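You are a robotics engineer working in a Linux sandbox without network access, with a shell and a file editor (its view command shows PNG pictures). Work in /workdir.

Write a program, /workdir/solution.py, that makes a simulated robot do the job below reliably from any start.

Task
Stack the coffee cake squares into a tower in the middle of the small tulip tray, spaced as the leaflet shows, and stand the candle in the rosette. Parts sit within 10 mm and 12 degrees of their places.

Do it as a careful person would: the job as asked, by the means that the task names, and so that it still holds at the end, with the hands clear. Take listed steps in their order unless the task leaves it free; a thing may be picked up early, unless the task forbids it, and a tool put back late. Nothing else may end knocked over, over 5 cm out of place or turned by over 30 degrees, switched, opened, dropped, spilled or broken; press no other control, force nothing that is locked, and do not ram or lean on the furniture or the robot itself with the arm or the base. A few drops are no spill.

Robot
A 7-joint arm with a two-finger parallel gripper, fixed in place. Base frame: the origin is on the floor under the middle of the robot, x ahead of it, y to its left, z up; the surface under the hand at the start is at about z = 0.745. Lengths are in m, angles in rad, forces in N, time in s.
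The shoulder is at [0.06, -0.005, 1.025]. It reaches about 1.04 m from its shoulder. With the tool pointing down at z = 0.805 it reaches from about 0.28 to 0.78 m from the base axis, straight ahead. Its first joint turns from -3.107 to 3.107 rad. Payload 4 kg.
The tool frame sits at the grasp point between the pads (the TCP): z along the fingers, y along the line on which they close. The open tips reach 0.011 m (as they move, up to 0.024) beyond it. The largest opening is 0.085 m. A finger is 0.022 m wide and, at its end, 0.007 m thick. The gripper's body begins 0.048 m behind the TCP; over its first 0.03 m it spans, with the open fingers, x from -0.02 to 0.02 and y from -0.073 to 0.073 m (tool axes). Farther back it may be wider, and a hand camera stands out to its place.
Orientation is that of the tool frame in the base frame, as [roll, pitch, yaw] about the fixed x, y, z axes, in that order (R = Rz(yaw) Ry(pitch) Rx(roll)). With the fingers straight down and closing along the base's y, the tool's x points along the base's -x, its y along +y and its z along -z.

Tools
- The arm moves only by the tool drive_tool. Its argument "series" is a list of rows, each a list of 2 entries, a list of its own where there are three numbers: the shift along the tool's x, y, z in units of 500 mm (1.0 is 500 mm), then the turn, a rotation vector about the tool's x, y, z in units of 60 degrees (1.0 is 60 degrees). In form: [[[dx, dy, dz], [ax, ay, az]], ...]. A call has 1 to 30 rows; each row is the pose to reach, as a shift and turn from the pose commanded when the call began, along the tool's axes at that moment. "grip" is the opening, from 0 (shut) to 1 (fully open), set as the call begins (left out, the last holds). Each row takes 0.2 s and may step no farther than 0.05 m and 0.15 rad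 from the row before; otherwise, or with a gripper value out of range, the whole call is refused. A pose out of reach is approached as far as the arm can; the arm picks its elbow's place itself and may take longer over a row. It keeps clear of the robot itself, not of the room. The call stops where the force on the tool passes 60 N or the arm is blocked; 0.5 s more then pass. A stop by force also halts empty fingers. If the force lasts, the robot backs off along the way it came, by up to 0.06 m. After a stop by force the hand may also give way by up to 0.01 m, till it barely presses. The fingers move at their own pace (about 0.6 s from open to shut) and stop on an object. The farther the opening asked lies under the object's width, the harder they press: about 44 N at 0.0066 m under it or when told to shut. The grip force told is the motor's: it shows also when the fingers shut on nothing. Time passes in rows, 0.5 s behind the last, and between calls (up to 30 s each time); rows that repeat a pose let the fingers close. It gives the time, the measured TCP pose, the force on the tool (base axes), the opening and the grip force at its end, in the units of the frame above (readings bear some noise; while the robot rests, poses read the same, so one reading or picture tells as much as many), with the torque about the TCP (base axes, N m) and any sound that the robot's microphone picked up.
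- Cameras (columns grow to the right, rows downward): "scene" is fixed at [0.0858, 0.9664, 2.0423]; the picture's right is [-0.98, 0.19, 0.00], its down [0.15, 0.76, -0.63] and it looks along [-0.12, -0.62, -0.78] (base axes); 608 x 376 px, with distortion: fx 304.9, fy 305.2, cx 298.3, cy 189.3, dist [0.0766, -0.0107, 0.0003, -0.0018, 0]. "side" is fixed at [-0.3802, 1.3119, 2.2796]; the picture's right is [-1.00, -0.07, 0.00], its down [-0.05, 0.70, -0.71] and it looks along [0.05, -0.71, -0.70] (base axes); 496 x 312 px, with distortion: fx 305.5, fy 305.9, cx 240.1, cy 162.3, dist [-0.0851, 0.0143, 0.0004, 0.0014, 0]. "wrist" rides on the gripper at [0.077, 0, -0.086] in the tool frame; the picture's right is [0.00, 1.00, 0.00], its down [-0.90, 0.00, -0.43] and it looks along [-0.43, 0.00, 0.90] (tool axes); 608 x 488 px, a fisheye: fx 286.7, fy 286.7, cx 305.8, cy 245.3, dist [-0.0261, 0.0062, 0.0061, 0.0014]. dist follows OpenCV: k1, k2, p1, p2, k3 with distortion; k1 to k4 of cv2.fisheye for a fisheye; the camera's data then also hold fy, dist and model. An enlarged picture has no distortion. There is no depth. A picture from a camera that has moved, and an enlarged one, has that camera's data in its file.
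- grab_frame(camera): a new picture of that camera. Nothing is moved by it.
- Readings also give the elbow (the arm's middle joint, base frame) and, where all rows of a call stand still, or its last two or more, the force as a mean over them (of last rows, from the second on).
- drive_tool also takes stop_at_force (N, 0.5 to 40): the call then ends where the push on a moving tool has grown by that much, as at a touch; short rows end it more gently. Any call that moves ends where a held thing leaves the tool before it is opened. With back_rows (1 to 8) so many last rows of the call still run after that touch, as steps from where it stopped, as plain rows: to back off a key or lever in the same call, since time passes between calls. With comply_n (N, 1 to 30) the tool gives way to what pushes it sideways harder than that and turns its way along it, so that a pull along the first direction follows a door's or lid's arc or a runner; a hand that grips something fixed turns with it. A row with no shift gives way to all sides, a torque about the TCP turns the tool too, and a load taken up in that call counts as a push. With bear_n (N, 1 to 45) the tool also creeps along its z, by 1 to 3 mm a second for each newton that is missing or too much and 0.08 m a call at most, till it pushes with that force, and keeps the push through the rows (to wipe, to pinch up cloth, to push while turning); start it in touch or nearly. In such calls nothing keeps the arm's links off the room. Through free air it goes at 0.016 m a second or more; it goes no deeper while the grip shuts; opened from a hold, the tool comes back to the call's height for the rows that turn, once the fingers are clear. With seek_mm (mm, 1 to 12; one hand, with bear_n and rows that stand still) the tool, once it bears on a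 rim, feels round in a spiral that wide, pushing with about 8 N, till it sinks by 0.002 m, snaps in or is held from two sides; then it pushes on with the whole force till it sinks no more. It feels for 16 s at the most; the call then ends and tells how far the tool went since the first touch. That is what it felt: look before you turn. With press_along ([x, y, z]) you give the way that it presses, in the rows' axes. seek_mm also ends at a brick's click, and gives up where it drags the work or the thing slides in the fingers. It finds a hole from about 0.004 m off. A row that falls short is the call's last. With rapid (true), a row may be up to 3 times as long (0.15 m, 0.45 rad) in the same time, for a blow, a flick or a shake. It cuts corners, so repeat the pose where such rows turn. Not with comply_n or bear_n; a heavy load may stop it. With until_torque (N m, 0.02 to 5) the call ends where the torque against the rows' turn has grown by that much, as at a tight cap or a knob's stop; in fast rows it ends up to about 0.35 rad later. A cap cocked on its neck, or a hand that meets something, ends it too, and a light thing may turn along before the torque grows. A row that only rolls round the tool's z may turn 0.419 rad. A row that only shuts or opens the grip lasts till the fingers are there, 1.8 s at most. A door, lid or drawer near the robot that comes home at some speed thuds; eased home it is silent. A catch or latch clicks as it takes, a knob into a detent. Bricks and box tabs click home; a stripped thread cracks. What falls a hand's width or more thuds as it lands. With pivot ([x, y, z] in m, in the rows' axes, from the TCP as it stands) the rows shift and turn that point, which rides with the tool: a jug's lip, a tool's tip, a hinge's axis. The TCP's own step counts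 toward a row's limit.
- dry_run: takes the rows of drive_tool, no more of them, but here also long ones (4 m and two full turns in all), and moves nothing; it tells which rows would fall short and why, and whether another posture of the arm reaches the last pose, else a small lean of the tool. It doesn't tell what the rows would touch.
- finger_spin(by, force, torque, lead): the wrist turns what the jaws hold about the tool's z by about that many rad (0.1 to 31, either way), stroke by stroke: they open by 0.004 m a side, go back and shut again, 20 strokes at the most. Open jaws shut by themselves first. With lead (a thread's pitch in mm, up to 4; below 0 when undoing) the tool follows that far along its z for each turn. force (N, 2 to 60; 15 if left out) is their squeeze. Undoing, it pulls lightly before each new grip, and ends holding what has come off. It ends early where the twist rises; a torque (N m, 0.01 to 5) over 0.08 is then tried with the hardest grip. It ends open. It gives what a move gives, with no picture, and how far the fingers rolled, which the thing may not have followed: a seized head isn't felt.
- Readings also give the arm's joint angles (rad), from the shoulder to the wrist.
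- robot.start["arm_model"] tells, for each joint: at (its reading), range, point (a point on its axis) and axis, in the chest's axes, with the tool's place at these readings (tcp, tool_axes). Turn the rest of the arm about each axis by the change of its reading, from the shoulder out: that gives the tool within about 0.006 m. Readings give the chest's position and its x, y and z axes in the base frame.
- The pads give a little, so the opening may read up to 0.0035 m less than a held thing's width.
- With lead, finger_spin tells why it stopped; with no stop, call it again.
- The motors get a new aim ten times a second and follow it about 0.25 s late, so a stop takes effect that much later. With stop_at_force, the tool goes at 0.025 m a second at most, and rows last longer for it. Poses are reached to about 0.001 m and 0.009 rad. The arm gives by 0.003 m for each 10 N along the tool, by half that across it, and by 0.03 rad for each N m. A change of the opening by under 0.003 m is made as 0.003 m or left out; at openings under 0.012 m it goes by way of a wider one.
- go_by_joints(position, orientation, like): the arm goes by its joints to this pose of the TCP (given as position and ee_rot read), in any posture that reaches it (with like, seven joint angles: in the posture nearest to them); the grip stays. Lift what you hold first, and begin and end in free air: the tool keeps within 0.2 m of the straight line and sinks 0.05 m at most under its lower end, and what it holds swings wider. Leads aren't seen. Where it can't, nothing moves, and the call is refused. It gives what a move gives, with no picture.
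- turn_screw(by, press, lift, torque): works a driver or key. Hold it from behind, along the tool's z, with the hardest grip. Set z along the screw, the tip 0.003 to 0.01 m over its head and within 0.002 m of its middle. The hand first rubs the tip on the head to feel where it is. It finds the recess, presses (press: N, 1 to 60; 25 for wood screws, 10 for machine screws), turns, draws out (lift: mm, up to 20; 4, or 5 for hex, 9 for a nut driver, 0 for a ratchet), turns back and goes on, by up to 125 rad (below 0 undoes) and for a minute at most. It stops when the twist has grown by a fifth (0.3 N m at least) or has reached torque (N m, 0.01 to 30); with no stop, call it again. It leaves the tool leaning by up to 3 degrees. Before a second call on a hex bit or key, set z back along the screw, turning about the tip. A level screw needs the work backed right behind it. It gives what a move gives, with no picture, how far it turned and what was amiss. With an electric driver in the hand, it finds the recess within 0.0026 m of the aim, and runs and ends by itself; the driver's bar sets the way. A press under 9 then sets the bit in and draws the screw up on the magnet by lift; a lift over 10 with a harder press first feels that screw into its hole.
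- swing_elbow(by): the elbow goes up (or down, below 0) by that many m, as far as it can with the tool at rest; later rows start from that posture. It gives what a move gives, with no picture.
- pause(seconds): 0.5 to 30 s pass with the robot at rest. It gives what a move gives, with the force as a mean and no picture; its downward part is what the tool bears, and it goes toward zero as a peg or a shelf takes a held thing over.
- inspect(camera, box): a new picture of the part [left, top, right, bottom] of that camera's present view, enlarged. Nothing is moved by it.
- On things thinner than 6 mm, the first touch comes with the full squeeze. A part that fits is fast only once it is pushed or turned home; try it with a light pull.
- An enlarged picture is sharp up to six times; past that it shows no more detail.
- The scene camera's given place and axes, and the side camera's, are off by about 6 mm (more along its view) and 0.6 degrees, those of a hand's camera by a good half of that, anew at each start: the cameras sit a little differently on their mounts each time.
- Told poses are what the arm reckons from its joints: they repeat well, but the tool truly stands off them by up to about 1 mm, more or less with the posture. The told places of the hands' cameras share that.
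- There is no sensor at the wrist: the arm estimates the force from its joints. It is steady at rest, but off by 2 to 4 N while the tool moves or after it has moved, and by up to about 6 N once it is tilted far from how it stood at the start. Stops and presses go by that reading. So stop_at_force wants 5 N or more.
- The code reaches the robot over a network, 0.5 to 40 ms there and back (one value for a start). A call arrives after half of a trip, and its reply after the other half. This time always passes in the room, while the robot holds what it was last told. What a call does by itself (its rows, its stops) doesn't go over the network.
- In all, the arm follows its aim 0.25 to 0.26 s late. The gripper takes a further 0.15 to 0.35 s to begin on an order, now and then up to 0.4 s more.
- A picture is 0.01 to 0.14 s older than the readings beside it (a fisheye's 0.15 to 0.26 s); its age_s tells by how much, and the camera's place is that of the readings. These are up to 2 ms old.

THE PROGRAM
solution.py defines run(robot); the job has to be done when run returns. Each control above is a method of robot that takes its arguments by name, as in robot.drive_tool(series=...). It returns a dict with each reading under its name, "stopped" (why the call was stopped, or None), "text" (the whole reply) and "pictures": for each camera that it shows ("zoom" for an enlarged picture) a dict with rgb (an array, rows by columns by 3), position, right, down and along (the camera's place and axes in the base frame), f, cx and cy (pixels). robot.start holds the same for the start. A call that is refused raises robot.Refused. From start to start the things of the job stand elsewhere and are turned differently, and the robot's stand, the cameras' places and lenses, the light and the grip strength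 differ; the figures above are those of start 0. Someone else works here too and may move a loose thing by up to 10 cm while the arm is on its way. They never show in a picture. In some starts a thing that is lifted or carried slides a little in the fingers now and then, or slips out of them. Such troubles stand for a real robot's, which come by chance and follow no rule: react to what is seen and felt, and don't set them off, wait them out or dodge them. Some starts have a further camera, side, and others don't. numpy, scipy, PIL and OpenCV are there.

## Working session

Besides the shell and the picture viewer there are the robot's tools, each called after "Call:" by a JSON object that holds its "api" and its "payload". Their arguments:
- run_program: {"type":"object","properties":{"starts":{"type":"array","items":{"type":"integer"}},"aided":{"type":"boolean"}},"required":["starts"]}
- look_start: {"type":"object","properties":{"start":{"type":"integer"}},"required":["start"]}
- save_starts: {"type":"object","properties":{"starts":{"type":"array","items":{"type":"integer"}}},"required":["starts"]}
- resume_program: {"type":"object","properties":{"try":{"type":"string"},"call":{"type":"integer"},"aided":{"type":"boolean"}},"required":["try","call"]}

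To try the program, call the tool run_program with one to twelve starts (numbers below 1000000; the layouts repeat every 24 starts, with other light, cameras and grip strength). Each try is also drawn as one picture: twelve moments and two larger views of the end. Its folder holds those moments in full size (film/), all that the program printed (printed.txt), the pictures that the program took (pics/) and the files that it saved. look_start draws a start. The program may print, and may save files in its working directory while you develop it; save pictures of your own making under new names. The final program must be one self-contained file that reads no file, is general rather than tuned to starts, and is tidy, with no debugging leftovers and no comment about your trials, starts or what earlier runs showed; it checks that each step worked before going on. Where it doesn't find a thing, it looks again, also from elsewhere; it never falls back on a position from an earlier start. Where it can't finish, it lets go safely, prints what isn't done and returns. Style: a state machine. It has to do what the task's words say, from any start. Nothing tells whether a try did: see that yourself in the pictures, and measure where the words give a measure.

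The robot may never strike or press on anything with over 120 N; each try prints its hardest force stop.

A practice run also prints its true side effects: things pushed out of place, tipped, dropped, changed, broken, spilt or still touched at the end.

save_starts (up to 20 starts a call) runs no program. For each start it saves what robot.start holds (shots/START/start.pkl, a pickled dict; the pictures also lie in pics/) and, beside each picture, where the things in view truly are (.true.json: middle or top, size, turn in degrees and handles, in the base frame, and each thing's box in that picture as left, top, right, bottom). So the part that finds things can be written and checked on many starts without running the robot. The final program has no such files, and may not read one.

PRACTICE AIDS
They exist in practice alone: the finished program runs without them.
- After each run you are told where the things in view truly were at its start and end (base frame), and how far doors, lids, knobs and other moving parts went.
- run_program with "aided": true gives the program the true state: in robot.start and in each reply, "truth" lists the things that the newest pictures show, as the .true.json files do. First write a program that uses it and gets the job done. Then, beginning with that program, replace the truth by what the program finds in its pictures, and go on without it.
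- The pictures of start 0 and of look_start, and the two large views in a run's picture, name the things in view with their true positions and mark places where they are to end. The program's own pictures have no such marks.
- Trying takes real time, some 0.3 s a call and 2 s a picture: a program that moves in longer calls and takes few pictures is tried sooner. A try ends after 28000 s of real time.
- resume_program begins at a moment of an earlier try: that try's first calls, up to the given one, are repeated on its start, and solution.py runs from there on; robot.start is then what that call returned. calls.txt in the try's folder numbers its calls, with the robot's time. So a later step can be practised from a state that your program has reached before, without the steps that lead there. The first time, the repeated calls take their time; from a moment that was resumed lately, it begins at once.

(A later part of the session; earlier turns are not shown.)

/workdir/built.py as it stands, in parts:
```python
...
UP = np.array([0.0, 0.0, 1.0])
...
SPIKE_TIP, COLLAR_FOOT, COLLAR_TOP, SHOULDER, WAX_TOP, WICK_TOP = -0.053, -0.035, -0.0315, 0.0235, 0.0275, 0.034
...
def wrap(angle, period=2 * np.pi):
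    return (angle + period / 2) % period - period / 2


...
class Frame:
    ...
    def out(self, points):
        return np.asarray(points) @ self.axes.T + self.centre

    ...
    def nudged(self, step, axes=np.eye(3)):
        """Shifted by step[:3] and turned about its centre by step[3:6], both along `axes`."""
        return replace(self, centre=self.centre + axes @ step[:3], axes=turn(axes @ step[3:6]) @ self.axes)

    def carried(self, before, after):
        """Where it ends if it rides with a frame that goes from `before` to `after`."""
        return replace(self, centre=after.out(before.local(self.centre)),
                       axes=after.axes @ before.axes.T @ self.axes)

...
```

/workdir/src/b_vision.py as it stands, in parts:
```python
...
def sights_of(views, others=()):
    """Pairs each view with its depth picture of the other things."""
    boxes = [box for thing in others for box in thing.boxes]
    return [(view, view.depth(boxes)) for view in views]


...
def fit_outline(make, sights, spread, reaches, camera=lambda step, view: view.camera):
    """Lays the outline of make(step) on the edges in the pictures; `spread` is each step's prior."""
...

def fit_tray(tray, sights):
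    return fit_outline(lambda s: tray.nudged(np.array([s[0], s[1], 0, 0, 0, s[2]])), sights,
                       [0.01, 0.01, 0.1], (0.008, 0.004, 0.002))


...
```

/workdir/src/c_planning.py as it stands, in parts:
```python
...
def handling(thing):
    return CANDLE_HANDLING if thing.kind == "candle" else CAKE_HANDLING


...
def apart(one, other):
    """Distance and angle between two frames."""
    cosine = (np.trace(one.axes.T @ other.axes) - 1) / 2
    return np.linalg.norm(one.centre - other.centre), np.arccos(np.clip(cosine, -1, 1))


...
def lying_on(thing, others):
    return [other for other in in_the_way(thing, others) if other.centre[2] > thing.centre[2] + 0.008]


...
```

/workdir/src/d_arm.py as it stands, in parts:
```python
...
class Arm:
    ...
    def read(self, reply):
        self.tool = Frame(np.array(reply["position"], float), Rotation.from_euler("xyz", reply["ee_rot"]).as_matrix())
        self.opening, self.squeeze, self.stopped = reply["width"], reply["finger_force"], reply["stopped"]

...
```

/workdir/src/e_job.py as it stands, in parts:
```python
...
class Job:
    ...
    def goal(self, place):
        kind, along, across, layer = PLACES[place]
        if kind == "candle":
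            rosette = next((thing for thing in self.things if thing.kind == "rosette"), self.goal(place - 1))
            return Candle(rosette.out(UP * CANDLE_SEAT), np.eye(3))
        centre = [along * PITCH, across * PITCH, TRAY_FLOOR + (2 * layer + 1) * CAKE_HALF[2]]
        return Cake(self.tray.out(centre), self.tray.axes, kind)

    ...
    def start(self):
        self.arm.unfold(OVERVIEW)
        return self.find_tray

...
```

```bash
cd /workdir && cat src/c_planning.py
```

```text
# ---------------------------------------------------------------- planning

DOWN = np.diag([1.0, -1.0, -1.0])
ORIGIN = Frame(np.zeros(3), np.eye(3))
SHOULDER_JOINT = np.array([0.06, 0.0, 1.025])
WRIST_JOINT = np.array([0.0, 0.0, -0.3095])
UPPER_ARM, FOREARM, FULL_STRETCH = 0.421, 0.314, 0.712
ROW_SHIFT, ROW_TURN = 0.036, 0.115
LEANS = np.array([0, 0.1, 0.2, 0.3, 0.42, 0.55, 0.7, 0.85, 1.05])
AMPLE_ROOM, LEAST_ROOM = 0.008, -0.005


@dataclass(frozen=True)
class Handling:
    """How a sort of thing is taken and set down."""
    width: float
    openings: tuple     # on the way in, roomiest first
    grip: float
    release: float
    squeeze: tuple      # least and most finger force of a sound hold
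    depth: float        # from the TCP to the thing's centre
    lean: float         # the tool's lean that shows it best
    slack: float        # how far beside its place it may be set to give the fingers room
    hover: float        # heights over the end pose at which the hand stops to look
    before_taking: float
    before_setting: float


CAKE_HANDLING = Handling(0.048, (0.062, 0.054), 0.0442, 0.052, (0.7, 5.5), 0.02, 0.0, 0.002, 0.06, 0.026, 0.008)
CANDLE_HANDLING = Handling(0.01, (0.034, 0.022), 0.008, 0.024, (8, 60), 0.012, -0.4, 0.0, 0.07, 0.05, 0.021)


def handling(thing):
    return CANDLE_HANDLING if thing.kind == "candle" else CAKE_HANDLING


def tool_axes(yaw, roll, lean):
    """The tool points down, leaning away from the camera's side by `lean` and rolled about the level."""
    return Rotation.from_euler("ZXY", [yaw, roll, -lean]).as_matrix() @ DOWN


def attitude(tool):
    """Yaw, roll and lean; the yaw lies within half a turn of the arm's bearing."""
    x, y, z = tool.axes.T
    bearing = np.arctan2(*(tool.centre - SHOULDER_JOINT)[1::-1])
    return np.array([bearing + wrap(np.arctan2(y[0], -y[1]) - bearing), np.arcsin(np.clip(-y[2], -1, 1)),
                     np.arctan2(x[2], -z[2])])


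def apart(one, other):
    """Distance and angle between two frames."""
    cosine = (np.trace(one.axes.T @ other.axes) - 1) / 2
    return np.linalg.norm(one.centre - other.centre), np.arccos(np.clip(cosine, -1, 1))


def raised(tool, height):
    """Backed upward in the plane of the pads."""
    closing = tool.axes[:, 1]
    return tool.shifted(height * unit(UP - closing[2] * closing))


def strain(tool):
    """How awkward the pose is for the arm with its elbow up; infinite where it is out of reach."""
    wrist = tool.out(WRIST_JOINT) - SHOULDER_JOINT
    stretch, bearing = np.linalg.norm(wrist), np.arctan2(wrist[1], wrist[0])
    yaw, roll, lean = attitude(tool)
    if not 0.28 < stretch < FULL_STRETCH or abs(lean) > 1.35 or abs(roll) > 0.7:
        return np.inf
    slope = np.arcsin(wrist[2] / stretch) - np.arccos(
        (stretch ** 2 + FOREARM ** 2 - UPPER_ARM ** 2) / (2 * stretch * FOREARM))
    x, y, z = (np.cos(slope) * spokes(bearing) + np.sin(slope) * UP) @ tool.axes
    bend, twist = np.arccos(z), max(abs(np.arctan2(y, x)), abs(wrap(yaw - bearing)))
    if not 0.3 < bend < 1.9 or twist > 2.7:
        return np.inf
    return 0.03 * twist + 0.3 * lean ** 2 + 0.3 * abs(roll) + 5 * max(0, stretch - 0.68) + max(0, 0.5 - bend)


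def within_reach(tool):
    """The pose, drawn toward the base as far as its height demands."""
    wrist = tool.out(WRIST_JOINT) - SHOULDER_JOINT
    excess = np.hypot(*wrist[:2]) - np.sqrt(max(FULL_STRETCH ** 2 - wrist[2] ** 2, 0.1))
    return tool.shifted(-max(excess, 0) * unit(wrist * [1, 1, 0]))


def between(start, end):
    """The poses after `start` on the straight way to `end`, each one row from the last."""
    first, last = attitude(start), attitude(end)
    rows = max(apart(start, end)[0] / ROW_SHIFT, np.abs(last - first).sum() / ROW_TURN, 1)
    return [Frame(start.centre + share * (end.centre - start.centre), tool_axes(*(first + share * (last - first))))
            for share in np.linspace(0, 1, int(np.ceil(rows)) + 1)[1:]]


@lru_cache(maxsize=None)
def hand_skin(opening):
    """Points on the fingers, and on the bulkier parts up to the wrist, in the tool's frame."""
    boxes = hand_boxes(ORIGIN, opening)
    wrist = Box(-0.28 * UP, np.eye(3), np.array([0.05, 0.05, 0.08]))
    return (np.vstack([box.skin(0.007) for box in boxes[:-3]]),
            np.vstack([box.skin(0.018) for box in boxes[-3:] + [wrist]]))


class Obstacles:
    """The things that the hand must keep off, each with all the space below it."""

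    def __init__(self, things):
        columns = [box.column() for thing in things for box in thing.boxes] or [Box(-UP, np.eye(3), 0 * UP)]
        self.centres, self.axes, self.halves = (np.array([getattr(column, name) for column in columns])
                                                for name in ("centre", "axes", "half"))

    def beyond(self, points, margin):
        """How far the points lie outside each column near them, along its axes."""
        radii = np.hypot(*self.halves.T[:2])[:, None] + 2 * margin
        corners = np.c_[self.centres[:, :2] - radii, self.centres[:, :2] + radii]
        tops = self.centres[:, 2] + self.halves[:, 2] + margin
        low, high = points.min(0), points.max(0)
        near = (corners[:, :2] < high[:2]).all(1) & (corners[:, 2:] > low[:2]).all(1) & (tops > low[2])
        points = points[points[:, 2] < tops[near].max(initial=0)]
        return np.abs((points - self.centres[near, None]) @ self.axes[near]) - self.halves[near, None]

    def room(self, points):
        """The least distance of the points from the things and from the back of the work area."""
        beyond = self.beyond(points, AMPLE_ROOM)
        distances = np.linalg.norm(np.maximum(beyond, 0), axis=-1) + np.minimum(beyond.max(-1), 0)
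        back = BACK_LIMIT + BACK_SLOPE * (points[:, 2] - TABLE_HEIGHT) - points[:, 0]
        return min(distances.min(initial=AMPLE_ROOM), back.min())

    def lift(self, points, margin=0.016):
        """How far the points must rise to pass over everything."""
        beyond = self.beyond(points, margin)
        above = beyond[..., 2][(beyond[..., :2] < margin).all(-1)]
        return max(margin - above.min(initial=margin), TABLE_HEIGHT + 0.055 - points[:, 2].min())

    def route(self, start, end, shape):
        """Poses that take `shape` (points in the tool's frame) up, over everything and down to `end`."""
        poses = [start] + between(start, end)
        for _ in range(2):
            needed = maximum_filter([pose.centre[2] + self.lift(pose.out(shape)) for pose in poses], 3)
            heights = np.minimum(np.maximum.accumulate(needed), np.maximum.accumulate(needed[::-1])[::-1])
            poses = [within_reach(pose.shifted(UP * (height - pose.centre[2])))
                     for pose, height in zip(poses, heights)]
        return poses + [end]

    def fit_hand(self, tool, opening, slack):
        """The cost of having the hand there, and the best pose within `slack` along the closing line."""
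        fingers, bulk = hand_skin(opening)
        headroom = tool.out(bulk)[:, 2].min() - TABLE_HEIGHT
        tries = []
        for shift in (0, slack, -slack) if slack > 0 else (0,):
            pose = tool.shifted(shift * tool.axes[:, 1])
            room = min(self.room(pose.out(fingers)), self.room(pose.out(bulk)) - 0.004 * (headroom < 0.08))
            cost = 60 * (AMPLE_ROOM - room) + 500 * max(-room, 0) + 25 * abs(shift) + 10 * max(0.08 - headroom, 0)
            tries.append((cost if room > LEAST_ROOM and headroom > 0.018 else np.inf, pose))
            if room > AMPLE_ROOM / 2:
                break
        return min(tries, key=lambda entry: entry[0])


def grasps(thing):
    """Tool poses whose pads lie flat on the thing and stay off the surface under it."""
    x, y, z = thing.axes.T
    if thing.kind != "candle":
        closings = [x, -x, y, -y]
    elif thing.tilt < 0.25:
        closings = spokes(np.radians(np.arange(0, 360, 30)))
    else:
        closings = np.outer([1, -1], unit(np.cross(z, UP)))
    manner = handling(thing)
    fingers, _ = hand_skin(manner.grip)
    floor = thing.centre[2] - min(thing.body.height, CAKE_HALF[2]) + 0.001
    for closing, lean in product(closings, np.r_[LEANS, -LEANS[1:]]):
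        axes = tool_axes(np.arctan2(closing[0], -closing[1]), -np.arcsin(np.clip(closing[2], -1, 1)), lean)
        tool = Frame(thing.centre - manner.depth * axes[:, 2], axes)
        yield tool.shifted(UP * max(floor - tool.out(fingers)[:, 2].min(), 0))


def equivalents(goal):
    """The turns of an upright thing that look the same."""
    count = 12 if goal.kind == "candle" else 4
    return [replace(goal, axes=turn(UP * 2 * np.pi * k / count) @ goal.axes) for k in range(count)]


def ways_to_rest(cake, spot):
    """Poses from which it comes to rest on the spot: upright, or on a side if it is upside down now."""
    tips = (0,) if cake.tilt < 0.9 else (0, 0.5) if cake.tilt < 2.3 else (np.pi / 2, np.pi / 2 + 0.25)
    attitudes = [turn(UP * yaw * np.pi / 4) @ turn([tip, 0, 0]) @ turn(UP * quarter * np.pi / 2)
                 for tip in tips for yaw in range(8) for quarter in range(4 if tip else 1)]
    return [replace(cake, centre=spot + UP * Box(UP, axes, CAKE_HALF).height, axes=axes) for axes in attitudes]


def misfit(thing, goal):
    """How far it is from its place, as a share of what the task allows."""
    yaw = 0 if thing.kind == "candle" else wrap(thing.yaw - goal.yaw, np.pi / 2)
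    return max(np.linalg.norm(thing.centre - goal.centre) / 0.01, np.hypot(yaw, thing.tilt) / np.radians(12))


def in_the_way(thing, others):
    """Those of the others that would meet the thing on its way straight up."""
    skin = thing.body.shifted(0.006 * UP).skin(0.008)
    return [other for other in others if other is not thing
            and min(box.column().distance(skin).min() for box in other.boxes) < 0]


def lying_on(thing, others):
    return [other for other in in_the_way(thing, others) if other.centre[2] > thing.centre[2] + 0.008]


@dataclass
class Move:
    """Takes `thing` at the tool pose `grasp` and sets it down as `goal` at the tool pose `drop`."""
    thing: Frame
    grasp: Frame
    opening: float
    goal: Frame
    drop: Frame
    cost: float


class Planner:
    """Chooses grasps and drops that leave the hand room; poses that went wrong before cost more."""

    def __init__(self):
        self.failures = []

    def effort(self, tool, hover):
        cost = max(strain(tool), strain(raised(tool, hover)))
        if np.isfinite(cost):
            gaps = (apart(tool, failure) for failure in self.failures)
            cost += 0.7 * sum(distance < 0.02 and angle < 0.25 for distance, angle in gaps)
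        return cost

    def drop(self, held, goals, obstacles, tool):
        """The best goal and tool pose for a thing that sits in the hand as `held`, or None."""
        manner, options = handling(held), []
        for goal in goals:
            drop = ORIGIN.carried(held, goal)
            cost = self.effort(drop, manner.hover) + 0.3 * apart(drop, tool)[1]
            if np.isfinite(cost):
                crowding, drop = obstacles.fit_hand(drop, manner.release, manner.slack)
                options.append((cost + crowding, held.carried(ORIGIN, drop), drop))
        cost, goal, drop = min(options, key=lambda option: option[0], default=(np.inf, None, None))
        return (goal, drop) if np.isfinite(cost) else None

    def move(self, tasks, scene):
        """The best move among `tasks`, pairs of a thing and its possible goals, or None."""
        options = []
        for thing, goals in tasks:
            manner, obstacles = handling(thing), Obstacles([other for other in scene if other is not thing])
            for grasp in grasps(thing):
                cost = self.effort(grasp, manner.hover) + 0.4 * abs(attitude(grasp)[2] - manner.lean)
                for goal in goals if np.isfinite(cost) else ():
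                    drop = grasp.carried(thing, goal)
                    options.append((cost + self.effort(drop, manner.hover), thing, grasp, goal, drop, obstacles))
        moves, takings = [], {}
        for cost, thing, grasp, goal, drop, obstacles in sorted(options, key=lambda option: option[0]):
            if cost >= min((move.cost for move in moves), default=np.inf):
                break
            manner = handling(thing)
            if grasp not in takings:
                takings[grasp] = self.taking(grasp, manner, obstacles)
            crowding, pose, opening = takings[grasp]
            if np.isfinite(crowding):
                crowding += obstacles.fit_hand(drop, manner.release, manner.slack)[0]
            if np.isfinite(crowding):
                moves.append(Move(thing, pose, opening, goal, drop, cost + crowding))
        return min(moves, key=lambda move: move.cost, default=None)

    @staticmethod
    def taking(grasp, manner, obstacles):
        """Cost, tool pose and opening of the roomiest way to come in at this grasp."""
        ways = []
        for k, opening in enumerate(manner.openings):
            cost, pose = obstacles.fit_hand(grasp, opening, (opening - manner.width) / 2 - 0.0035)
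            ways.append((cost + 0.25 * k, pose, opening))
        return min(ways, key=lambda way: way[0])
```

```bash
cd /workdir && cat src/d_arm.py src/z_debug.py
```

```text
# ---------------------------------------------------------------- the arm

FULL_OPENING = 0.085
TOUCH = 7.0


class Upset(Exception):
    """A step did not work; `spot` is where to look for what has changed."""

    def __init__(self, what, spot):
        super().__init__(what)
        self.spot = spot


class Arm:
    """The robot's controls in terms of frames. `held` is the thing in the hand, in the tool's frame."""

    def __init__(self, robot):
        self.robot = robot
        self.mount = np.zeros(6)
        self.held = None
        self.read(robot.start)

    def read(self, reply):
        self.tool = Frame(np.array(reply["position"], float), Rotation.from_euler("xyz", reply["ee_rot"]).as_matrix())
        self.opening, self.squeeze, self.stopped = reply["width"], reply["finger_force"], reply["stopped"]

    def call(self, control, **arguments):
        try:
            self.read(control(**arguments))
        except self.robot.Refused as refusal:
            raise Upset(f"a call was refused ({refusal})", self.tool.centre) from refusal

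    @property
    def cargo(self):
        return self.held and self.held.carried(ORIGIN, self.tool)

    @property
    def shape(self):
        """Points on the hand and its cargo, in the tool's frame."""
        parts = list(hand_skin(round(self.opening, 3)))
        if self.held:
            body = self.held.part(SPIKE_TIP, WICK_TOP, COLLAR_RADIUS) if self.held.kind == "candle" else self.held.body
            parts.append(body.skin(0.01))
        return np.vstack(parts)

    def unfold(self, tool):
        """Goes by the joints into the elbow-up posture that all later moves keep."""
        self.call(self.robot.go_by_joints, position=tool.centre.tolist(),
                  orientation=Rotation.from_matrix(tool.axes).as_euler("xyz").tolist(),
                  like=[0, 0.4, 0, 1.4, 0, 1.1, 0])

    def drive(self, poses, **options):
        rows = [[(self.tool.local(pose.centre) / 0.5).tolist(),
                 (Rotation.from_matrix(self.tool.axes.T @ pose.axes).as_rotvec() / (np.pi / 3)).tolist()]
                for pose in poses]
        self.call(self.robot.drive_tool, series=rows, **options)

    def follow(self, waypoints, gently=False):
        """Moves through the waypoints and comes to rest on the last; gently, it stops at a touch."""
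        end, options = waypoints[-1], {"stop_at_force": TOUCH} if gently else {}
        ahead = [pose for start, stop in zip([self.tool] + waypoints, waypoints) for pose in between(start, stop)]
        for _ in range(8):
            rows = (between(self.tool, ahead[0]) + ahead[1:] + [end])[:30]
            self.drive(rows, **options)
            if self.stopped:
                self.review_stop()
            gaps = [distance + 0.2 * angle for distance, angle in (apart(self.tool, pose) for pose in ahead[:30])]
            ahead = ahead[len(gaps) - np.argmin(gaps[::-1]):] or [end]
            distance, angle = apart(self.tool, end)
            if len(ahead) == 1 and (distance < 0.0008 and angle < 0.01 or len(rows) == 2 and distance < 0.002):
                return
        raise Upset("the arm did not reach its pose", end.centre)

    def review_stop(self):
        """A light grip may feel empty for a moment; any other stop is an upset."""
        reason = self.stopped
        if not (self.held and "left the tool" in reason):
            raise Upset(f"the arm was stopped ({reason})", self.tool.centre)
        self.wait_for_fingers()
        if not self.feels_cargo():
            self.check_cargo(self.look(), [])

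    def set_opening(self, opening):
        self.drive([self.tool], grip=opening / FULL_OPENING)

    def wait_for_fingers(self):
        """Waits till the fingers have come to rest, and tells whether they have."""
        readings = []
        for _ in range(12):
            self.call(self.robot.pause, seconds=0.5)
            readings.append((self.opening, self.squeeze))
            if len(readings) >= 3 and (np.ptp(readings[-3:], axis=0) < [0.0012, 1.5]).all():
                return True
        return False

    def feels_cargo(self):
        manner = handling(self.held)
        return self.squeeze > manner.squeeze[0] and self.opening > manner.grip - 0.0005

    def look(self):
        picture = self.robot.grab_frame(camera="wrist")["pictures"]["wrist"]
        return View(picture, hand_boxes(self.tool, self.opening)[:-2], self.mount)

    def check_cargo(self, view, others):
        """Measures how the cargo sits in the hand, or raises an upset if it is gone."""
        cargo, closing = self.cargo, self.tool.axes[:, 1]
        upward = unit(UP - closing[2] * closing)
        axes = np.array([np.cross(closing, upward), closing, upward]).T
        sights = sights_of([view], others)
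        sighting = sight(cargo, sights, IN_HAND, axes)
        if not sighting.sure:
            guesses = [cargo, climb(cargo, sights, SLID, axes)]
            sighting = best_of([sight_near(guess, sights, IN_HAND, axes, (0, 2)) for guess in guesses])
        if sighting.sure and np.linalg.norm(sighting.thing.centre - cargo.centre) < 0.03:
            self.held = sighting.thing.carried(self.tool, ORIGIN)
        elif not self.feels_cargo():
            self.held = None
            raise Upset(f"the {name_of(cargo)} slipped out of the fingers", self.tool.centre)


# ================================================================ DEBUG (not part of the final program)
import builtins as _b, pickle as _pickle, time as _time, traceback as _tb, os as _os
_out = open(_os.environ.get('DBG_OUT', 'out.txt'), 'w')
np.set_printoptions(precision=1, suppress=True, linewidth=200)
def _log(*a): _b.print(*a, file=_out, flush=True)
def print(*a): _log('>>>>', *a); _b.print(*[str(x)[:90] for x in a])
class _Rec:
    def __init__(s, robot):
        s.r = robot; s.Refused = robot.Refused; s.start = robot.start; s.n = 0; s.truth = []; s.time = 0
        s.f = open('replies.pkl', 'wb') if not _os.environ.get('DBG_OUT') else None; s.keep('start', {}, robot.start)
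    def keep(s, name, kw, r):
        if s.f:
            q = dict(r); q['pictures'] = {c: {k: v for k, v in p.items() if k != 'rgb'} for c, p in r.get('pictures', {}).items()}
            _pickle.dump((name, kw, q), s.f); s.f.flush()
    def __getattr__(s, name):
        def f(**kw):
            s.n += 1
            r = getattr(s.r, name)(**kw); s.keep(name, kw, r); s.time = r.get('time', s.time)
            if name == 'grab_frame': s.truth = r.get('truth') or []
            extra = [l for l in r['text'].split('\n') if l.startswith(('heard', 'fell', 'row', 'short')) or 'short' in l]
            if r['stopped'] or extra: _log('     !! call', s.n, name, (r['stopped'] or '')[:60], extra, r.get('width'), r.get('finger_force'), r.get('wrist_force'))
            return r
        return f
_K = dict(choc='chocolate', whit='white', coff='coffee', rose='rosette', birt='candle', smal='tray')
def _err(t):
    kind = getattr(t, 'kind', 'tray'); T = [x for x in _R.truth if _K.get(x['name'][:4]) == kind]
    s = '%s %s y%.0f t%.0f' % (kind[:5], np.round(t.centre * 1e3).astype(int), np.degrees(wrap(t.yaw, np.pi / 2)), np.degrees(t.tilt))
    if not T: return s
    c = t.out(UP * dict(rosette=.007, candle=-.012, tray=.0165).get(kind, 0))
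    x = min(T, key=lambda x: np.linalg.norm(x['centre'] - c))
    return s + ' err %s y%.0f (true tilt %d)' % ((c - x['centre']) * 1e3, np.degrees(wrap(t.yaw - np.radians(x['yaw']), np.pi / 2)), x['tilt'])
def _wrap(cls, name, before=None, after=None):
    g = getattr(cls, name)
    def f(s, *a, **k):
        if before: before(s, *a)
        r = g(s, *a, **k)
        if after: after(s, r, *a)
        return r
    f.__name__ = name; setattr(cls, name, f)
for _n in 'start find_tray search approach grip carry lower release check wind_up'.split():
    _wrap(Job, _n, lambda s, n=_n: _log('[%d %.0fs] %s' % (_R.n, _R.time, n), *([s.searches[0] if s.searches[0] is None else s.searches[0] * 1e3] if n == 'search' else [])))
_wrap(Job, 'find_tray', after=lambda s, r: s.tray and _log('   tray', _err(s.tray), 'mount', s.arm.mount * 1e3))
_wrap(Job, 'update_tray', after=lambda s, r, v: _log('   tray', _err(s.tray)))
def _things(s, r, v, area):
    for t in s.things:
        if within(area, t): _log('     ', _err(t))
    _log('   missing', dict(s.missing))
_wrap(Job, 'update_things', after=_things)
_wrap(Job, 'choose_move', after=lambda s, r, p, sp: _log('MOVE', p, s.place, s.move and (_err(s.move.thing), 'grasp', np.round(attitude(s.move.grasp), 2).tolist(), s.move.opening, 'drop', np.round(attitude(s.move.drop), 2).tolist(), round(s.move.cost, 2))))
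_last = [None]
def _note(g):
    def f(*a, **k):
        r = g(*a, **k); _last[0] = r; return r
    return f
sight_near = _note(sight_near); sight = _note(sight); fit_tray = _note(fit_tray)
def _ev(): x = _last[0]; return 'c%.2f s%.2f n%d' % (getattr(x, 'colour', 0), x.support, x.points)
_wrap(Job, 'find_again', after=lambda s, r, t, v: _log('     seen', _err(r), _ev(), *(['misfit %.2f' % misfit(r, s.goal(s.place))] if s.place is not None and misfit(r, s.goal(s.place)) < 2 else [])))
_wrap(Job, 'check_tray', after=lambda s, r, v: _log('     tray', _ev(), _last[0].step * 1e3))
_wrap(Arm, 'check_cargo', after=lambda s, r, *a: _log('     held', _err(s.cargo), 'in hand', s.held.centre * 1e3, _ev(), s.opening, s.squeeze))
_wrap(Arm, 'wait_for_fingers', after=lambda s, r: _log('     fingers', r, s.opening, s.squeeze))
_wrap(Job, 'recover', lambda s, u, st: _log('     last evidence', _last[0] and _ev()))
_run = run
def run(robot):
    global _R
    _R = _Rec(robot); t = _time.time()
    try: _run(_R)
    except Exception: _log(_tb.format_exc()); raise
    _log('calls', _R.n, 'time', _R.time, 'real', round(_time.time() - t))
```

```bash
cd /workdir && cat src/e_job.py
```

```text
# ---------------------------------------------------------------- the job

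OVERVIEW = Frame(np.array([0.55, 0.0, 1.08]), tool_axes(0, 0, 0.3))
WELL_PLACED, STILL_PLACED = 0.55, 0.85
MOST_STEPS, MOST_UPSETS = 500, 40


def stations_around(spot):
    """Tool poses from which the camera looks slantwise at the spot, from four sides."""
    way = (spot - SHOULDER_JOINT)[:2]
    bearing, stations = np.arctan2(way[1], way[0]), []
    for twist, height in ((2.3, 0.93), (0.8, 0.97), (-0.8, 0.93), (-2.3, 0.97)):
        radius = np.clip(np.linalg.norm(way), 0.33, 0.61)
        centre = SHOULDER_JOINT * [1, 1, 0] + radius * spokes(bearing) + 0.03 * spokes(bearing + twist) + UP * height
        stations.append(Frame(centre, tool_axes(bearing + twist, 0, 0.05)))
    return stations


def area_around(spot, radius=0.2):
    return np.clip(spot[:2] + [[-radius], [radius]], *WORK_AREA)


def within(area, thing):
    return (area[0] <= thing.centre[:2]).all() and (thing.centre[:2] <= area[1]).all()


class Job:
    """The state machine. Each state does one step, checks it and returns the next state.

    start > find_tray > survey > plan > approach > grip > carry > lower > release > check > plan ...
    A step that fails raises an Upset, which leads to search and from there to plan again."""

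    def __init__(self, robot):
        self.arm = Arm(robot)
        self.planner = Planner()
        self.tray = None
        self.things = []            # cakes and candle as last seen, without the one in the hand
        self.holders = []
        self.home_spots = []        # where cakes stood at first: flat places to put one aside
        self.candle_home = None
        self.searches = []          # where to look next while something is missing
        self.layers_checked = 0
        self.tries = Counter()
        self.place = None           # index in PLACES of the place being filled; None when putting aside
        self.move = None
        self.upsets = 0

    def run(self):
        state = self.start
        for _ in range(MOST_STEPS):
            try:
                state = state()
            except Upset as upset:
                state = self.recover(upset, state)
            if state is None:
                break
        self.wind_up()

    # ---- what is known

    @property
    def scene(self):
        return self.things + self.holders + ([self.tray] if self.tray else [])

    @property
    def missing(self):
        return NEEDED - Counter(thing.kind for thing in self.things + [self.arm.held] if thing)

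    def goal(self, place):
        kind, along, across, layer = PLACES[place]
        if kind == "candle":
            rosette = next((thing for thing in self.things if thing.kind == "rosette"), self.goal(place - 1))
            return Candle(rosette.out(UP * CANDLE_SEAT), np.eye(3))
        centre = [along * PITCH, across * PITCH, TRAY_FLOOR + (2 * layer + 1) * CAKE_HALF[2]]
        return Cake(self.tray.out(centre), self.tray.axes, kind)

    def progress(self, strict=True):
        """The places that are still open, and the things that fill none."""
        open_places, spare = [], list(self.things)
        for place in range(len(PLACES)):
            goal = self.goal(place)
            thing = min((thing for thing in spare if thing.kind == goal.kind),
                        key=lambda thing: misfit(thing, goal), default=None)
            easy_to_redo = strict and thing and self.tries[place] < 3 and not lying_on(thing, self.things)
            if thing and misfit(thing, goal) < (WELL_PLACED if easy_to_redo else STILL_PLACED):
                spare.remove(thing)
            else:
                open_places.append(place)
        return open_places, spare

    # ---- moving and looking

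    def travel(self, tool):
        self.arm.follow(Obstacles(self.scene).route(self.arm.tool, tool, self.arm.shape))

    def look_from(self, stations):
        """A picture from each station, beginning with the end of the list that is nearer in yaw."""
        views = []
        first, last = (abs(attitude(tool)[0] - attitude(self.arm.tool)[0]) for tool in (stations[0], stations[-1]))
        for tool in stations if first < last else stations[::-1]:
            lift = Obstacles(self.scene).lift(tool.out(self.arm.shape), 0.03)
            self.travel(within_reach(tool.shifted(UP * max(lift, 0))))
            views.append(self.arm.look())
            if self.arm.held:
                self.arm.check_cargo(views[-1], self.things)
                views[-1].hide(self.arm.cargo.boxes)
        return views

    def update_tray(self, views):
        """Follows the tray, and what stands on it, to where the pictures show it."""
        sights = sights_of(views, self.things)
        fit = fit_tray(self.tray, sights)
        if fit.support < 0.75:
            fit = max(fit, search_tray(sights_of(views), self.tray.centre[2]), key=lambda fit: fit.support)
        if fit.support < 0.6:
            raise Upset("the tray is not to be seen clearly", self.tray.centre)
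        self.things = [thing.carried(self.tray, fit.thing) if self.tray.holds(thing) else thing
                       for thing in self.things]
        self.tray = fit.thing

    def update_things(self, views, area):
        """Measures the known things in the area anew, forgets those that are gone and finds the missing."""
        for thing in sorted(self.things, key=lambda thing: -thing.centre[2]):
            if within(area, thing):
                others = [other for other in self.things if other is not thing]
                sighting = sight_resting(thing, sights_of(views, others))
                if sighting.sure and overlap(sighting.thing, others) < 0.008:
                    others.append(sighting.thing)
                elif sighting.points < 30 or lying_on(thing, others):
                    others.append(thing)
                self.things = others
        self.things += find_cakes(views, area, self.tray.centre[2], self.things, self.missing)
        if self.missing["candle"]:
            self.things += find_candle(views, area, self.tray.centre[2], self.things)
        self.note_homes()

    def note_homes(self):
        for thing in self.things:
            if thing.tilt > 0.2 or self.tray.holds(thing):
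                continue
            if thing.kind == "candle":
                if not self.holders:
                    self.candle_home = thing
                    self.holders.append(thing.part(COLLAR_FOOT - 0.02, COLLAR_FOOT - 0.002, HOLDER_RADIUS))
                continue
            spot = thing.centre - UP * CAKE_HALF[2]
            if spot[2] < TABLE_HEIGHT + 0.016 and all(np.linalg.norm(spot - old) > 0.02 for old in self.home_spots):
                self.home_spots.append(spot)

    def check_tray(self, view):
        fit = fit_tray(self.tray, sights_of([view], self.things + ([self.arm.cargo] if self.arm.held else [])))
        distance, angle = apart(fit.thing, self.tray)
        if fit.points >= 20 and (fit.support < 0.45 or distance + 0.1 * angle > 0.005):
            raise Upset("the tray has moved", self.tray.centre)

    def find_again(self, thing, view):
        """Measures a thing that should be right under the hand, and keeps the result."""
        others = [other for other in self.things if other is not thing]
        hiding = others + ([self.arm.cargo] if self.arm.held else [])
        sighting = sight_near(thing, sights_of([view], hiding), AT_REST)
        if not sighting.sure:
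            raise Upset(f"the {name_of(thing)} is not where it was expected", thing.centre)
        self.things = others + [sighting.thing]
        return sighting.thing

    # ---- choosing the next move

    def aside(self, thing):
        """Poses in which the thing can be put down out of the way."""
        if thing.kind == "candle":
            return equivalents(self.candle_home) if self.candle_home else []
        others = [other for other in self.scene if other is not thing]
        wanted = [self.goal(place) for place in self.progress()[0][:1]]
        floor = [self.goal(place).centre - UP * CAKE_HALF[2] for place, entry in enumerate(PLACES) if entry[3] == 0]
        spots = [spot for spot in self.home_spots if not self.tray.holds(Frame(spot, np.eye(3)))] + floor
        rooms = [min(box.column().distance(spot + UP * CAKE_HALF[2]) for other in others + wanted for box in other.boxes)
                 for spot in spots]
        roomiest = [spots[k] for k in np.argsort(rooms)[::-1][:5] if rooms[k] > 0.036]
        return [pose for spot in roomiest for pose in ways_to_rest(thing, spot)]

    def put_aside(self, things):
        """A move that puts one of the things aside, or first what lies on it."""
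        free = [thing for thing in things if not lying_on(thing, self.things)]
        move = self.planner.move([(thing, self.aside(thing)) for thing in free], self.scene)
        covers = [other for other in self.things if any(other in lying_on(thing, self.things) for thing in things)]
        return move or (self.put_aside(covers) if covers else None)

    def choose_move(self, place, spare):
        """Fills the place if it can, else clears the way for that."""
        goal = self.goal(place)
        intruders = [thing for thing in in_the_way(goal, self.things)
                     if thing.kind != "rosette" or goal.kind != "candle"]
        candidates = [thing for thing in intruders or spare if thing.kind == goal.kind]
        free = [thing for thing in candidates if not lying_on(thing, self.things)] if len(intruders) < 2 else []
        self.place, self.move = place, self.planner.move([(thing, equivalents(goal)) for thing in free], self.scene)
        if self.move:
            return
        awkward = intruders or [thing for thing in candidates if thing.tilt > 0.3 or thing not in free]
        neighbours = [thing for thing in self.things if thing not in candidates and candidates
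                      and min(apart(thing, other)[0] for other in candidates + [goal]) < 0.08]
        self.place = None
        for things in (awkward, [thing for thing in neighbours if thing in spare], neighbours):
            self.move = self.move or self.put_aside(things)

    def aim(self):
        """Works out the tool pose that sets the cargo down, from how it sits in the hand now."""
        held, obstacles = self.arm.held, Obstacles(self.scene)
        goals = [self.move.goal] if self.place is None else equivalents(self.goal(self.place))
        choice = self.planner.drop(held, goals, obstacles, self.move.drop)
        if not choice:
            self.place = None
            choice = self.planner.drop(held, self.aside(self.arm.cargo), obstacles, self.move.drop)
        if not choice:
            raise Upset(f"there is no way to set the {name_of(held)} down", self.move.goal.centre)
        self.move.goal, self.move.drop = choice

    # ---- states

    def start(self):
        self.arm.unfold(OVERVIEW)
        return self.find_tray

    def find_tray(self):
        """Finds the tray, and with it how the camera sits on its mount."""
        for aside in (0, 0, 0.25, -0.25, 0):
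            rough = search_tray(sights_of(self.look_from([OVERVIEW.shifted(np.array([0, aside, 0]))])), TABLE_HEIGHT)
            if rough.support < 0.2:
                continue
            fit = calibrate(rough.thing, self.look_from(stations_around(rough.thing.centre)))
            if fit.support > 0.85:
                self.tray, self.arm.mount = fit.thing, fit.step[4:]
                self.searches = self.parts_of_table() * 2
                return self.search
        return None

    def parts_of_table(self):
        """Spots that cover the work area: on both sides of the tray, the tray, then farther out."""
        parts = [(0.62, -0.27), (0.62, 0.27), (0.62, 0), (0.42, 0), (0.42, -0.27), (0.42, 0.27), (0.62, 0.45), (0.62, -0.45)]
        return [np.array([x, self.tray.centre[1] + y, TABLE_HEIGHT]) for x, y in parts]

    def plan_searches(self, spot):
        self.searches = [spot] + sorted(self.parts_of_table(), key=lambda part: np.linalg.norm(part - spot))

    def search(self):
        spot = self.searches[0]
        views, area = self.look_from(stations_around(spot)), area_around(spot)
        if within(area, self.tray):
            self.update_tray(views)
        self.update_things(views, area)
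        self.searches.pop(0)
        return self.plan

    def plan(self):
        if self.missing and self.searches:
            return self.search
        open_places, spare = self.progress()
        if self.arm.held:
            if self.place != open_places[0] or in_the_way(self.goal(self.place), spare):
                self.place, self.move.goal = None, next(iter(self.aside(self.arm.cargo)), self.move.thing)
            return self.carry
        layer = PLACES[open_places[0]][3] if open_places else PLACES[-1][3] + 1
        if self.layers_checked < layer:
            self.layers_checked = layer
            self.plan_searches(self.tray.centre)
            return self.search
        if not open_places:
            return None
        self.choose_move(open_places[0], spare)
        return self.move and self.approach

    def approach(self):
        """Comes down on the thing in stages, and makes sure at each that it is still there."""
        move, manner = self.move, handling(self.move.thing)
        self.travel(raised(move.grasp, manner.hover))
        self.arm.set_opening(move.opening)
        for height in (manner.before_taking, 0, None):
            thing = self.find_again(move.thing, self.arm.look())
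            distance, angle = apart(thing, move.thing)
            if distance + 0.03 * angle > 0.005:
                self.arm.follow([raised(move.grasp, manner.hover)])
                return self.plan
            move.thing, move.grasp = thing, move.grasp.carried(move.thing, thing)
            if height is not None:
                self.arm.follow([raised(move.grasp, height)], gently=True)
        return self.grip

    def grip(self):
        thing, manner = self.move.thing, handling(self.move.thing)
        self.arm.set_opening(manner.grip)
        steady = self.arm.wait_for_fingers()
        if not (steady and manner.squeeze[0] < self.arm.squeeze < manner.squeeze[1]
                and manner.grip - 0.0005 < self.arm.opening < manner.width + 0.002):
            self.arm.set_opening(self.move.opening)
            raise Upset(f"the grip on the {name_of(thing)} is not sound", thing.centre)
        self.things.remove(thing)
        held = thing.carried(self.arm.tool, ORIGIN).pinched([0, 1, 0], self.arm.opening)
        self.arm.held = held.shifted(held.centre * [0, -1, 0])
        self.arm.follow([raised(self.arm.tool, height) for height in (0.005, 0.02, manner.hover)])
        return self.carry

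    def carry(self):
        self.aim()
        self.travel(raised(self.move.drop, handling(self.arm.held).hover))
        return self.lower

    def lower(self):
        """Comes down in stages, and aims anew at each from the cargo and the place as they are now."""
        manner = handling(self.arm.held)
        for above, height in ((manner.hover, manner.before_setting), (manner.before_setting, 0.0005)):
            view = self.arm.look()
            self.arm.check_cargo(view, self.things)
            if self.place is not None:
                self.check_tray(view)
                if self.arm.held.kind == "candle":
                    self.find_again(next(thing for thing in self.things if thing.kind == "rosette"), view)
            self.aim()
            shift, angle = raised(self.move.drop, above).centre - self.arm.tool.centre, apart(self.move.drop, self.arm.tool)[1]
            if np.hypot(*shift[:2]) > 0.005 or angle > 0.12:
                self.arm.follow([raised(self.arm.tool, manner.hover - above)])
                return self.carry
            self.arm.follow([raised(self.move.drop, level) for level in (above, height)], gently=True)
        return self.release

    def release(self):
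        manner, cargo = handling(self.arm.held), self.arm.cargo
        self.arm.set_opening(manner.release)
        self.arm.held, self.move.thing = None, cargo.pinched(UP, FULL_OPENING)
        if self.place is not None:
            self.tries[self.place] += 1
            self.layers_checked = min(self.layers_checked, PLACES[self.place][3])
        self.arm.wait_for_fingers()
        self.arm.follow([raised(self.arm.tool, height) for height in (0.01, 0.03, manner.hover)])
        return self.check

    def check(self):
        view = self.arm.look()
        if self.place is not None:
            self.check_tray(view)
        self.find_again(self.move.thing, view)
        return self.plan

    def recover(self, upset, state):
        """Notes what failed, and goes on by looking around where it happened."""
        print(f"{state.__name__}: {upset}")
        self.upsets += 1
        if self.upsets > MOST_UPSETS:
            return None
        if self.tray is None:
            return self.start
        if state in (self.approach, self.grip) and not self.arm.held:
            self.planner.failures.append(self.move.grasp)
        elif state in (self.carry, self.lower) and self.arm.held:
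            self.planner.failures.append(self.move.drop)
        self.plan_searches(upset.spot)
        return self.search

    def wind_up(self):
        """Sets down what is still held, takes the hand clear and tells what isn't done."""
        try:
            if self.arm.held:
                self.travel(raised(self.move.grasp, handling(self.arm.held).hover))
                self.arm.follow([self.move.grasp], gently=True)
        except Upset as upset:
            print(f"putting back: {upset}")
        try:
            if self.arm.held:
                self.arm.set_opening(handling(self.arm.held).release)
                self.arm.held = None
            self.travel(OVERVIEW.shifted(np.array([-0.1, 0, 0])))
        except Upset as upset:
            print(f"withdrawing: {upset}")
        undone = self.progress(strict=False)[0] if self.tray else range(len(PLACES))
        if undone:
            print("Not done: " + ", ".join(f"{PLACES[place][0]} in layer {PLACES[place][3] + 1}" for place in undone))
        else:
            print("Done: the tower stands and the candle is in the rosette.")


def run(robot):
    Job(robot).run()
```

```bash
cd /workdir && python - <<'E'
import re
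def sub(f, a, b):
    s = open(f).read(); assert s.count(a) == 1, (f, a, s.count(a)); open(f, 'w').write(s.replace(a, b))
sub('src/e_job.py', '''        if not (steady and manner.squeeze[0] < self.arm.squeeze < manner.squeeze[1]
                and manner.grip - 0.0005 < self.arm.opening < manner.width + 0.002):
''', '''        least, most = manner.squeeze
        if not (steady and least < self.arm.squeeze < most and self.arm.opening < manner.width + 0.002):
''')
sub('src/d_arm.py', '''        manner = handling(self.held)
        return self.squeeze > manner.squeeze[0] and self.opening > manner.grip - 0.0005
''', '''        return self.squeeze > handling(self.held).squeeze[0]
''')
sub('src/e_job.py', '''        fit = fit_tray(self.tray, sights_of([view], self.things + ([self.arm.cargo] if self.arm.held else [])))
        distance, angle = apart(fit.thing, self.tray)
        if fit.points >= 20 and (fit.support < 0.45 or distance + 0.1 * angle > 0.005):
''', '''        sights = sights_of([view], self.things + ([self.arm.cargo] if self.arm.held else []))
        fit = fit_tray(self.tray, sights, spread=(0.003, 0.003, 0.015), reaches=(0.006, 0.003, 0.002))
        shift, _ = apart(self.arm.tool.carried(self.tray, fit.thing), self.arm.tool)
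        if fit.points >= 20 and (fit.support < 0.6 or shift > 0.0045):
''')
sub('src/b_vision.py', '''def fit_tray(tray, sights):
    return fit_outline(lambda s: tray.nudged(np.array([s[0], s[1], 0, 0, 0, s[2]])), sights,
                       [0.01, 0.01, 0.1], (0.008, 0.004, 0.002))
''', '''def fit_tray(tray, sights, spread=(0.01, 0.01, 0.1), reaches=(0.008, 0.004, 0.002)):
    return fit_outline(lambda s: tray.nudged(np.array([s[0], s[1], 0, 0, 0, s[2]])), sights, spread, reaches)
''')
sub('src/c_planning.py', '''    yaw = 0 if thing.kind == "candle" else wrap(thing.yaw - goal.yaw, np.pi / 2)
    return max(np.linalg.norm(thing.centre - goal.centre) / 0.01, np.hypot(yaw, thing.tilt) / np.radians(12))
''', '''    if thing.kind == "candle":
        offset, angle = thing.out(UP * COLLAR_FOOT) - goal.out(UP * COLLAR_FOOT), thing.tilt
    else:
        offset, angle = thing.centre - goal.centre, np.hypot(wrap(thing.yaw - goal.yaw, np.pi / 2), thing.tilt)
    return max(np.linalg.norm(offset * [1, 1, 0.6]) / 0.01, angle / np.radians(12))
''')
sub('src/e_job.py', '''            easy_to_redo = strict and thing and self.tries[place] < 3 and not lying_on(thing, self.things)
''', '''            easy_to_redo = (strict and thing and thing.kind != "candle" and self.tries[place] < 3
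                            and not lying_on(thing, self.things))
''')
sub('src/c_planning.py', '''        return poses + [end]

    def fit_hand''', '''        dwell = poses[:1] * 2 if poses[0].centre[2] > start.centre[2] + 0.01 else []
        return dwell + poses + [end]

    def fit_hand''')
E
./build.sh; cat rep.py; cat replay.py; ls runs
```

```text
1551 solution.py
import pickle,sys,numpy as np
def replies(run):
    f=open(f'/workdir/runs/{run}/replies.pkl','rb'); R=[]
    while True:
        try: R.append(pickle.load(f))
        except EOFError: return R
if __name__=='__main__':
    R=replies(sys.argv[1])
    for n in range(int(sys.argv[2]),int(sys.argv[3])+1):
        name,kw,r=R[n]
        print(n,name,{k:(len(v) if k=='series' else v) for k,v in kw.items()},r.get('time'),r.get('position'),r.get('ee_rot'),r.get('width'),r.get('finger_force'),r.get('wrist_force'),(r['stopped'] or '')[:50])
        if len(sys.argv)>4 and name=='drive_tool':
            for row in kw['series']: print('      ',np.round(np.array(row[0])*500,1),np.round(np.array(row[1])*1.047,2))
        if name=='grab_frame' and len(sys.argv)>4: print([(t['name'][:4],t['centre'],t['yaw'],t['tilt']) for t in r.get('truth',[]) if np.linalg.norm(np.array(t['centre'][:2])-R[n-1][2].get('position',[0,0])[:2])<0.1])
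"""replay.py RUN [own]: runs the run's (or the current) program on the recorded replies."""
import sys,os,glob,cv2,numpy as np,types
from rep import replies
class End(BaseException): pass
class Fake:
    class Refused(Exception): pass
    def __init__(s,run,stop=None):
        s.R=replies(run); s.n=0; s.start=s.R[0][2]; s.stop=stop
        s.files=iter(sorted(f for f in glob.glob(f'/workdir/runs/{run}/pics/*_wrist.png') if not f.endswith('/000_wrist.png')))
    def __getattr__(s,name):
        def f(**kw):
            s.n+=1
            if s.n>=len(s.R) or s.R[s.n][0]!=name or (s.stop and s.n>s.stop): raise End(s.n,name)
            r=dict(s.R[s.n][2])
            if name=='grab_frame':
                s.file=next(s.files); r['pictures']={'wrist':dict(r['pictures']['wrist'],rgb=cv2.imread(s.file)[:,:,::-1].copy())}
            return r
        return f
def load(run,own=True):
    os.environ['DBG_OUT']='/tmp/replay.txt'
    src=open(f'/workdir/runs/{run}/solution.py').read() if own else ''.join(open(f).read() for f in sorted(glob.glob('/workdir/src/[a-z]_*.py')))
    m=types.ModuleType('sol'); sys.modules['sol']=m; exec(compile(src,'sol','exec'),m.__dict__); return m
def play(m,run,stop=None):
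    try: m.run(Fake(run,stop))
    except End as e: print('ended',e)
002_start1
004_start0
005_start0
006_start0
007_start0
008_start0
009_start0
010_start0
011_start10
011_start12
011_start14
011_start15
011_start4
011_start7
012_start0
013_start12
013_start15
014_start0
014_start10
014_start12
014_start14
014_start15
014_start16
014_start22
014_start4
014_start7
014_start9
015_start12
016_start12
016_start15
017_start0
018_start0
```

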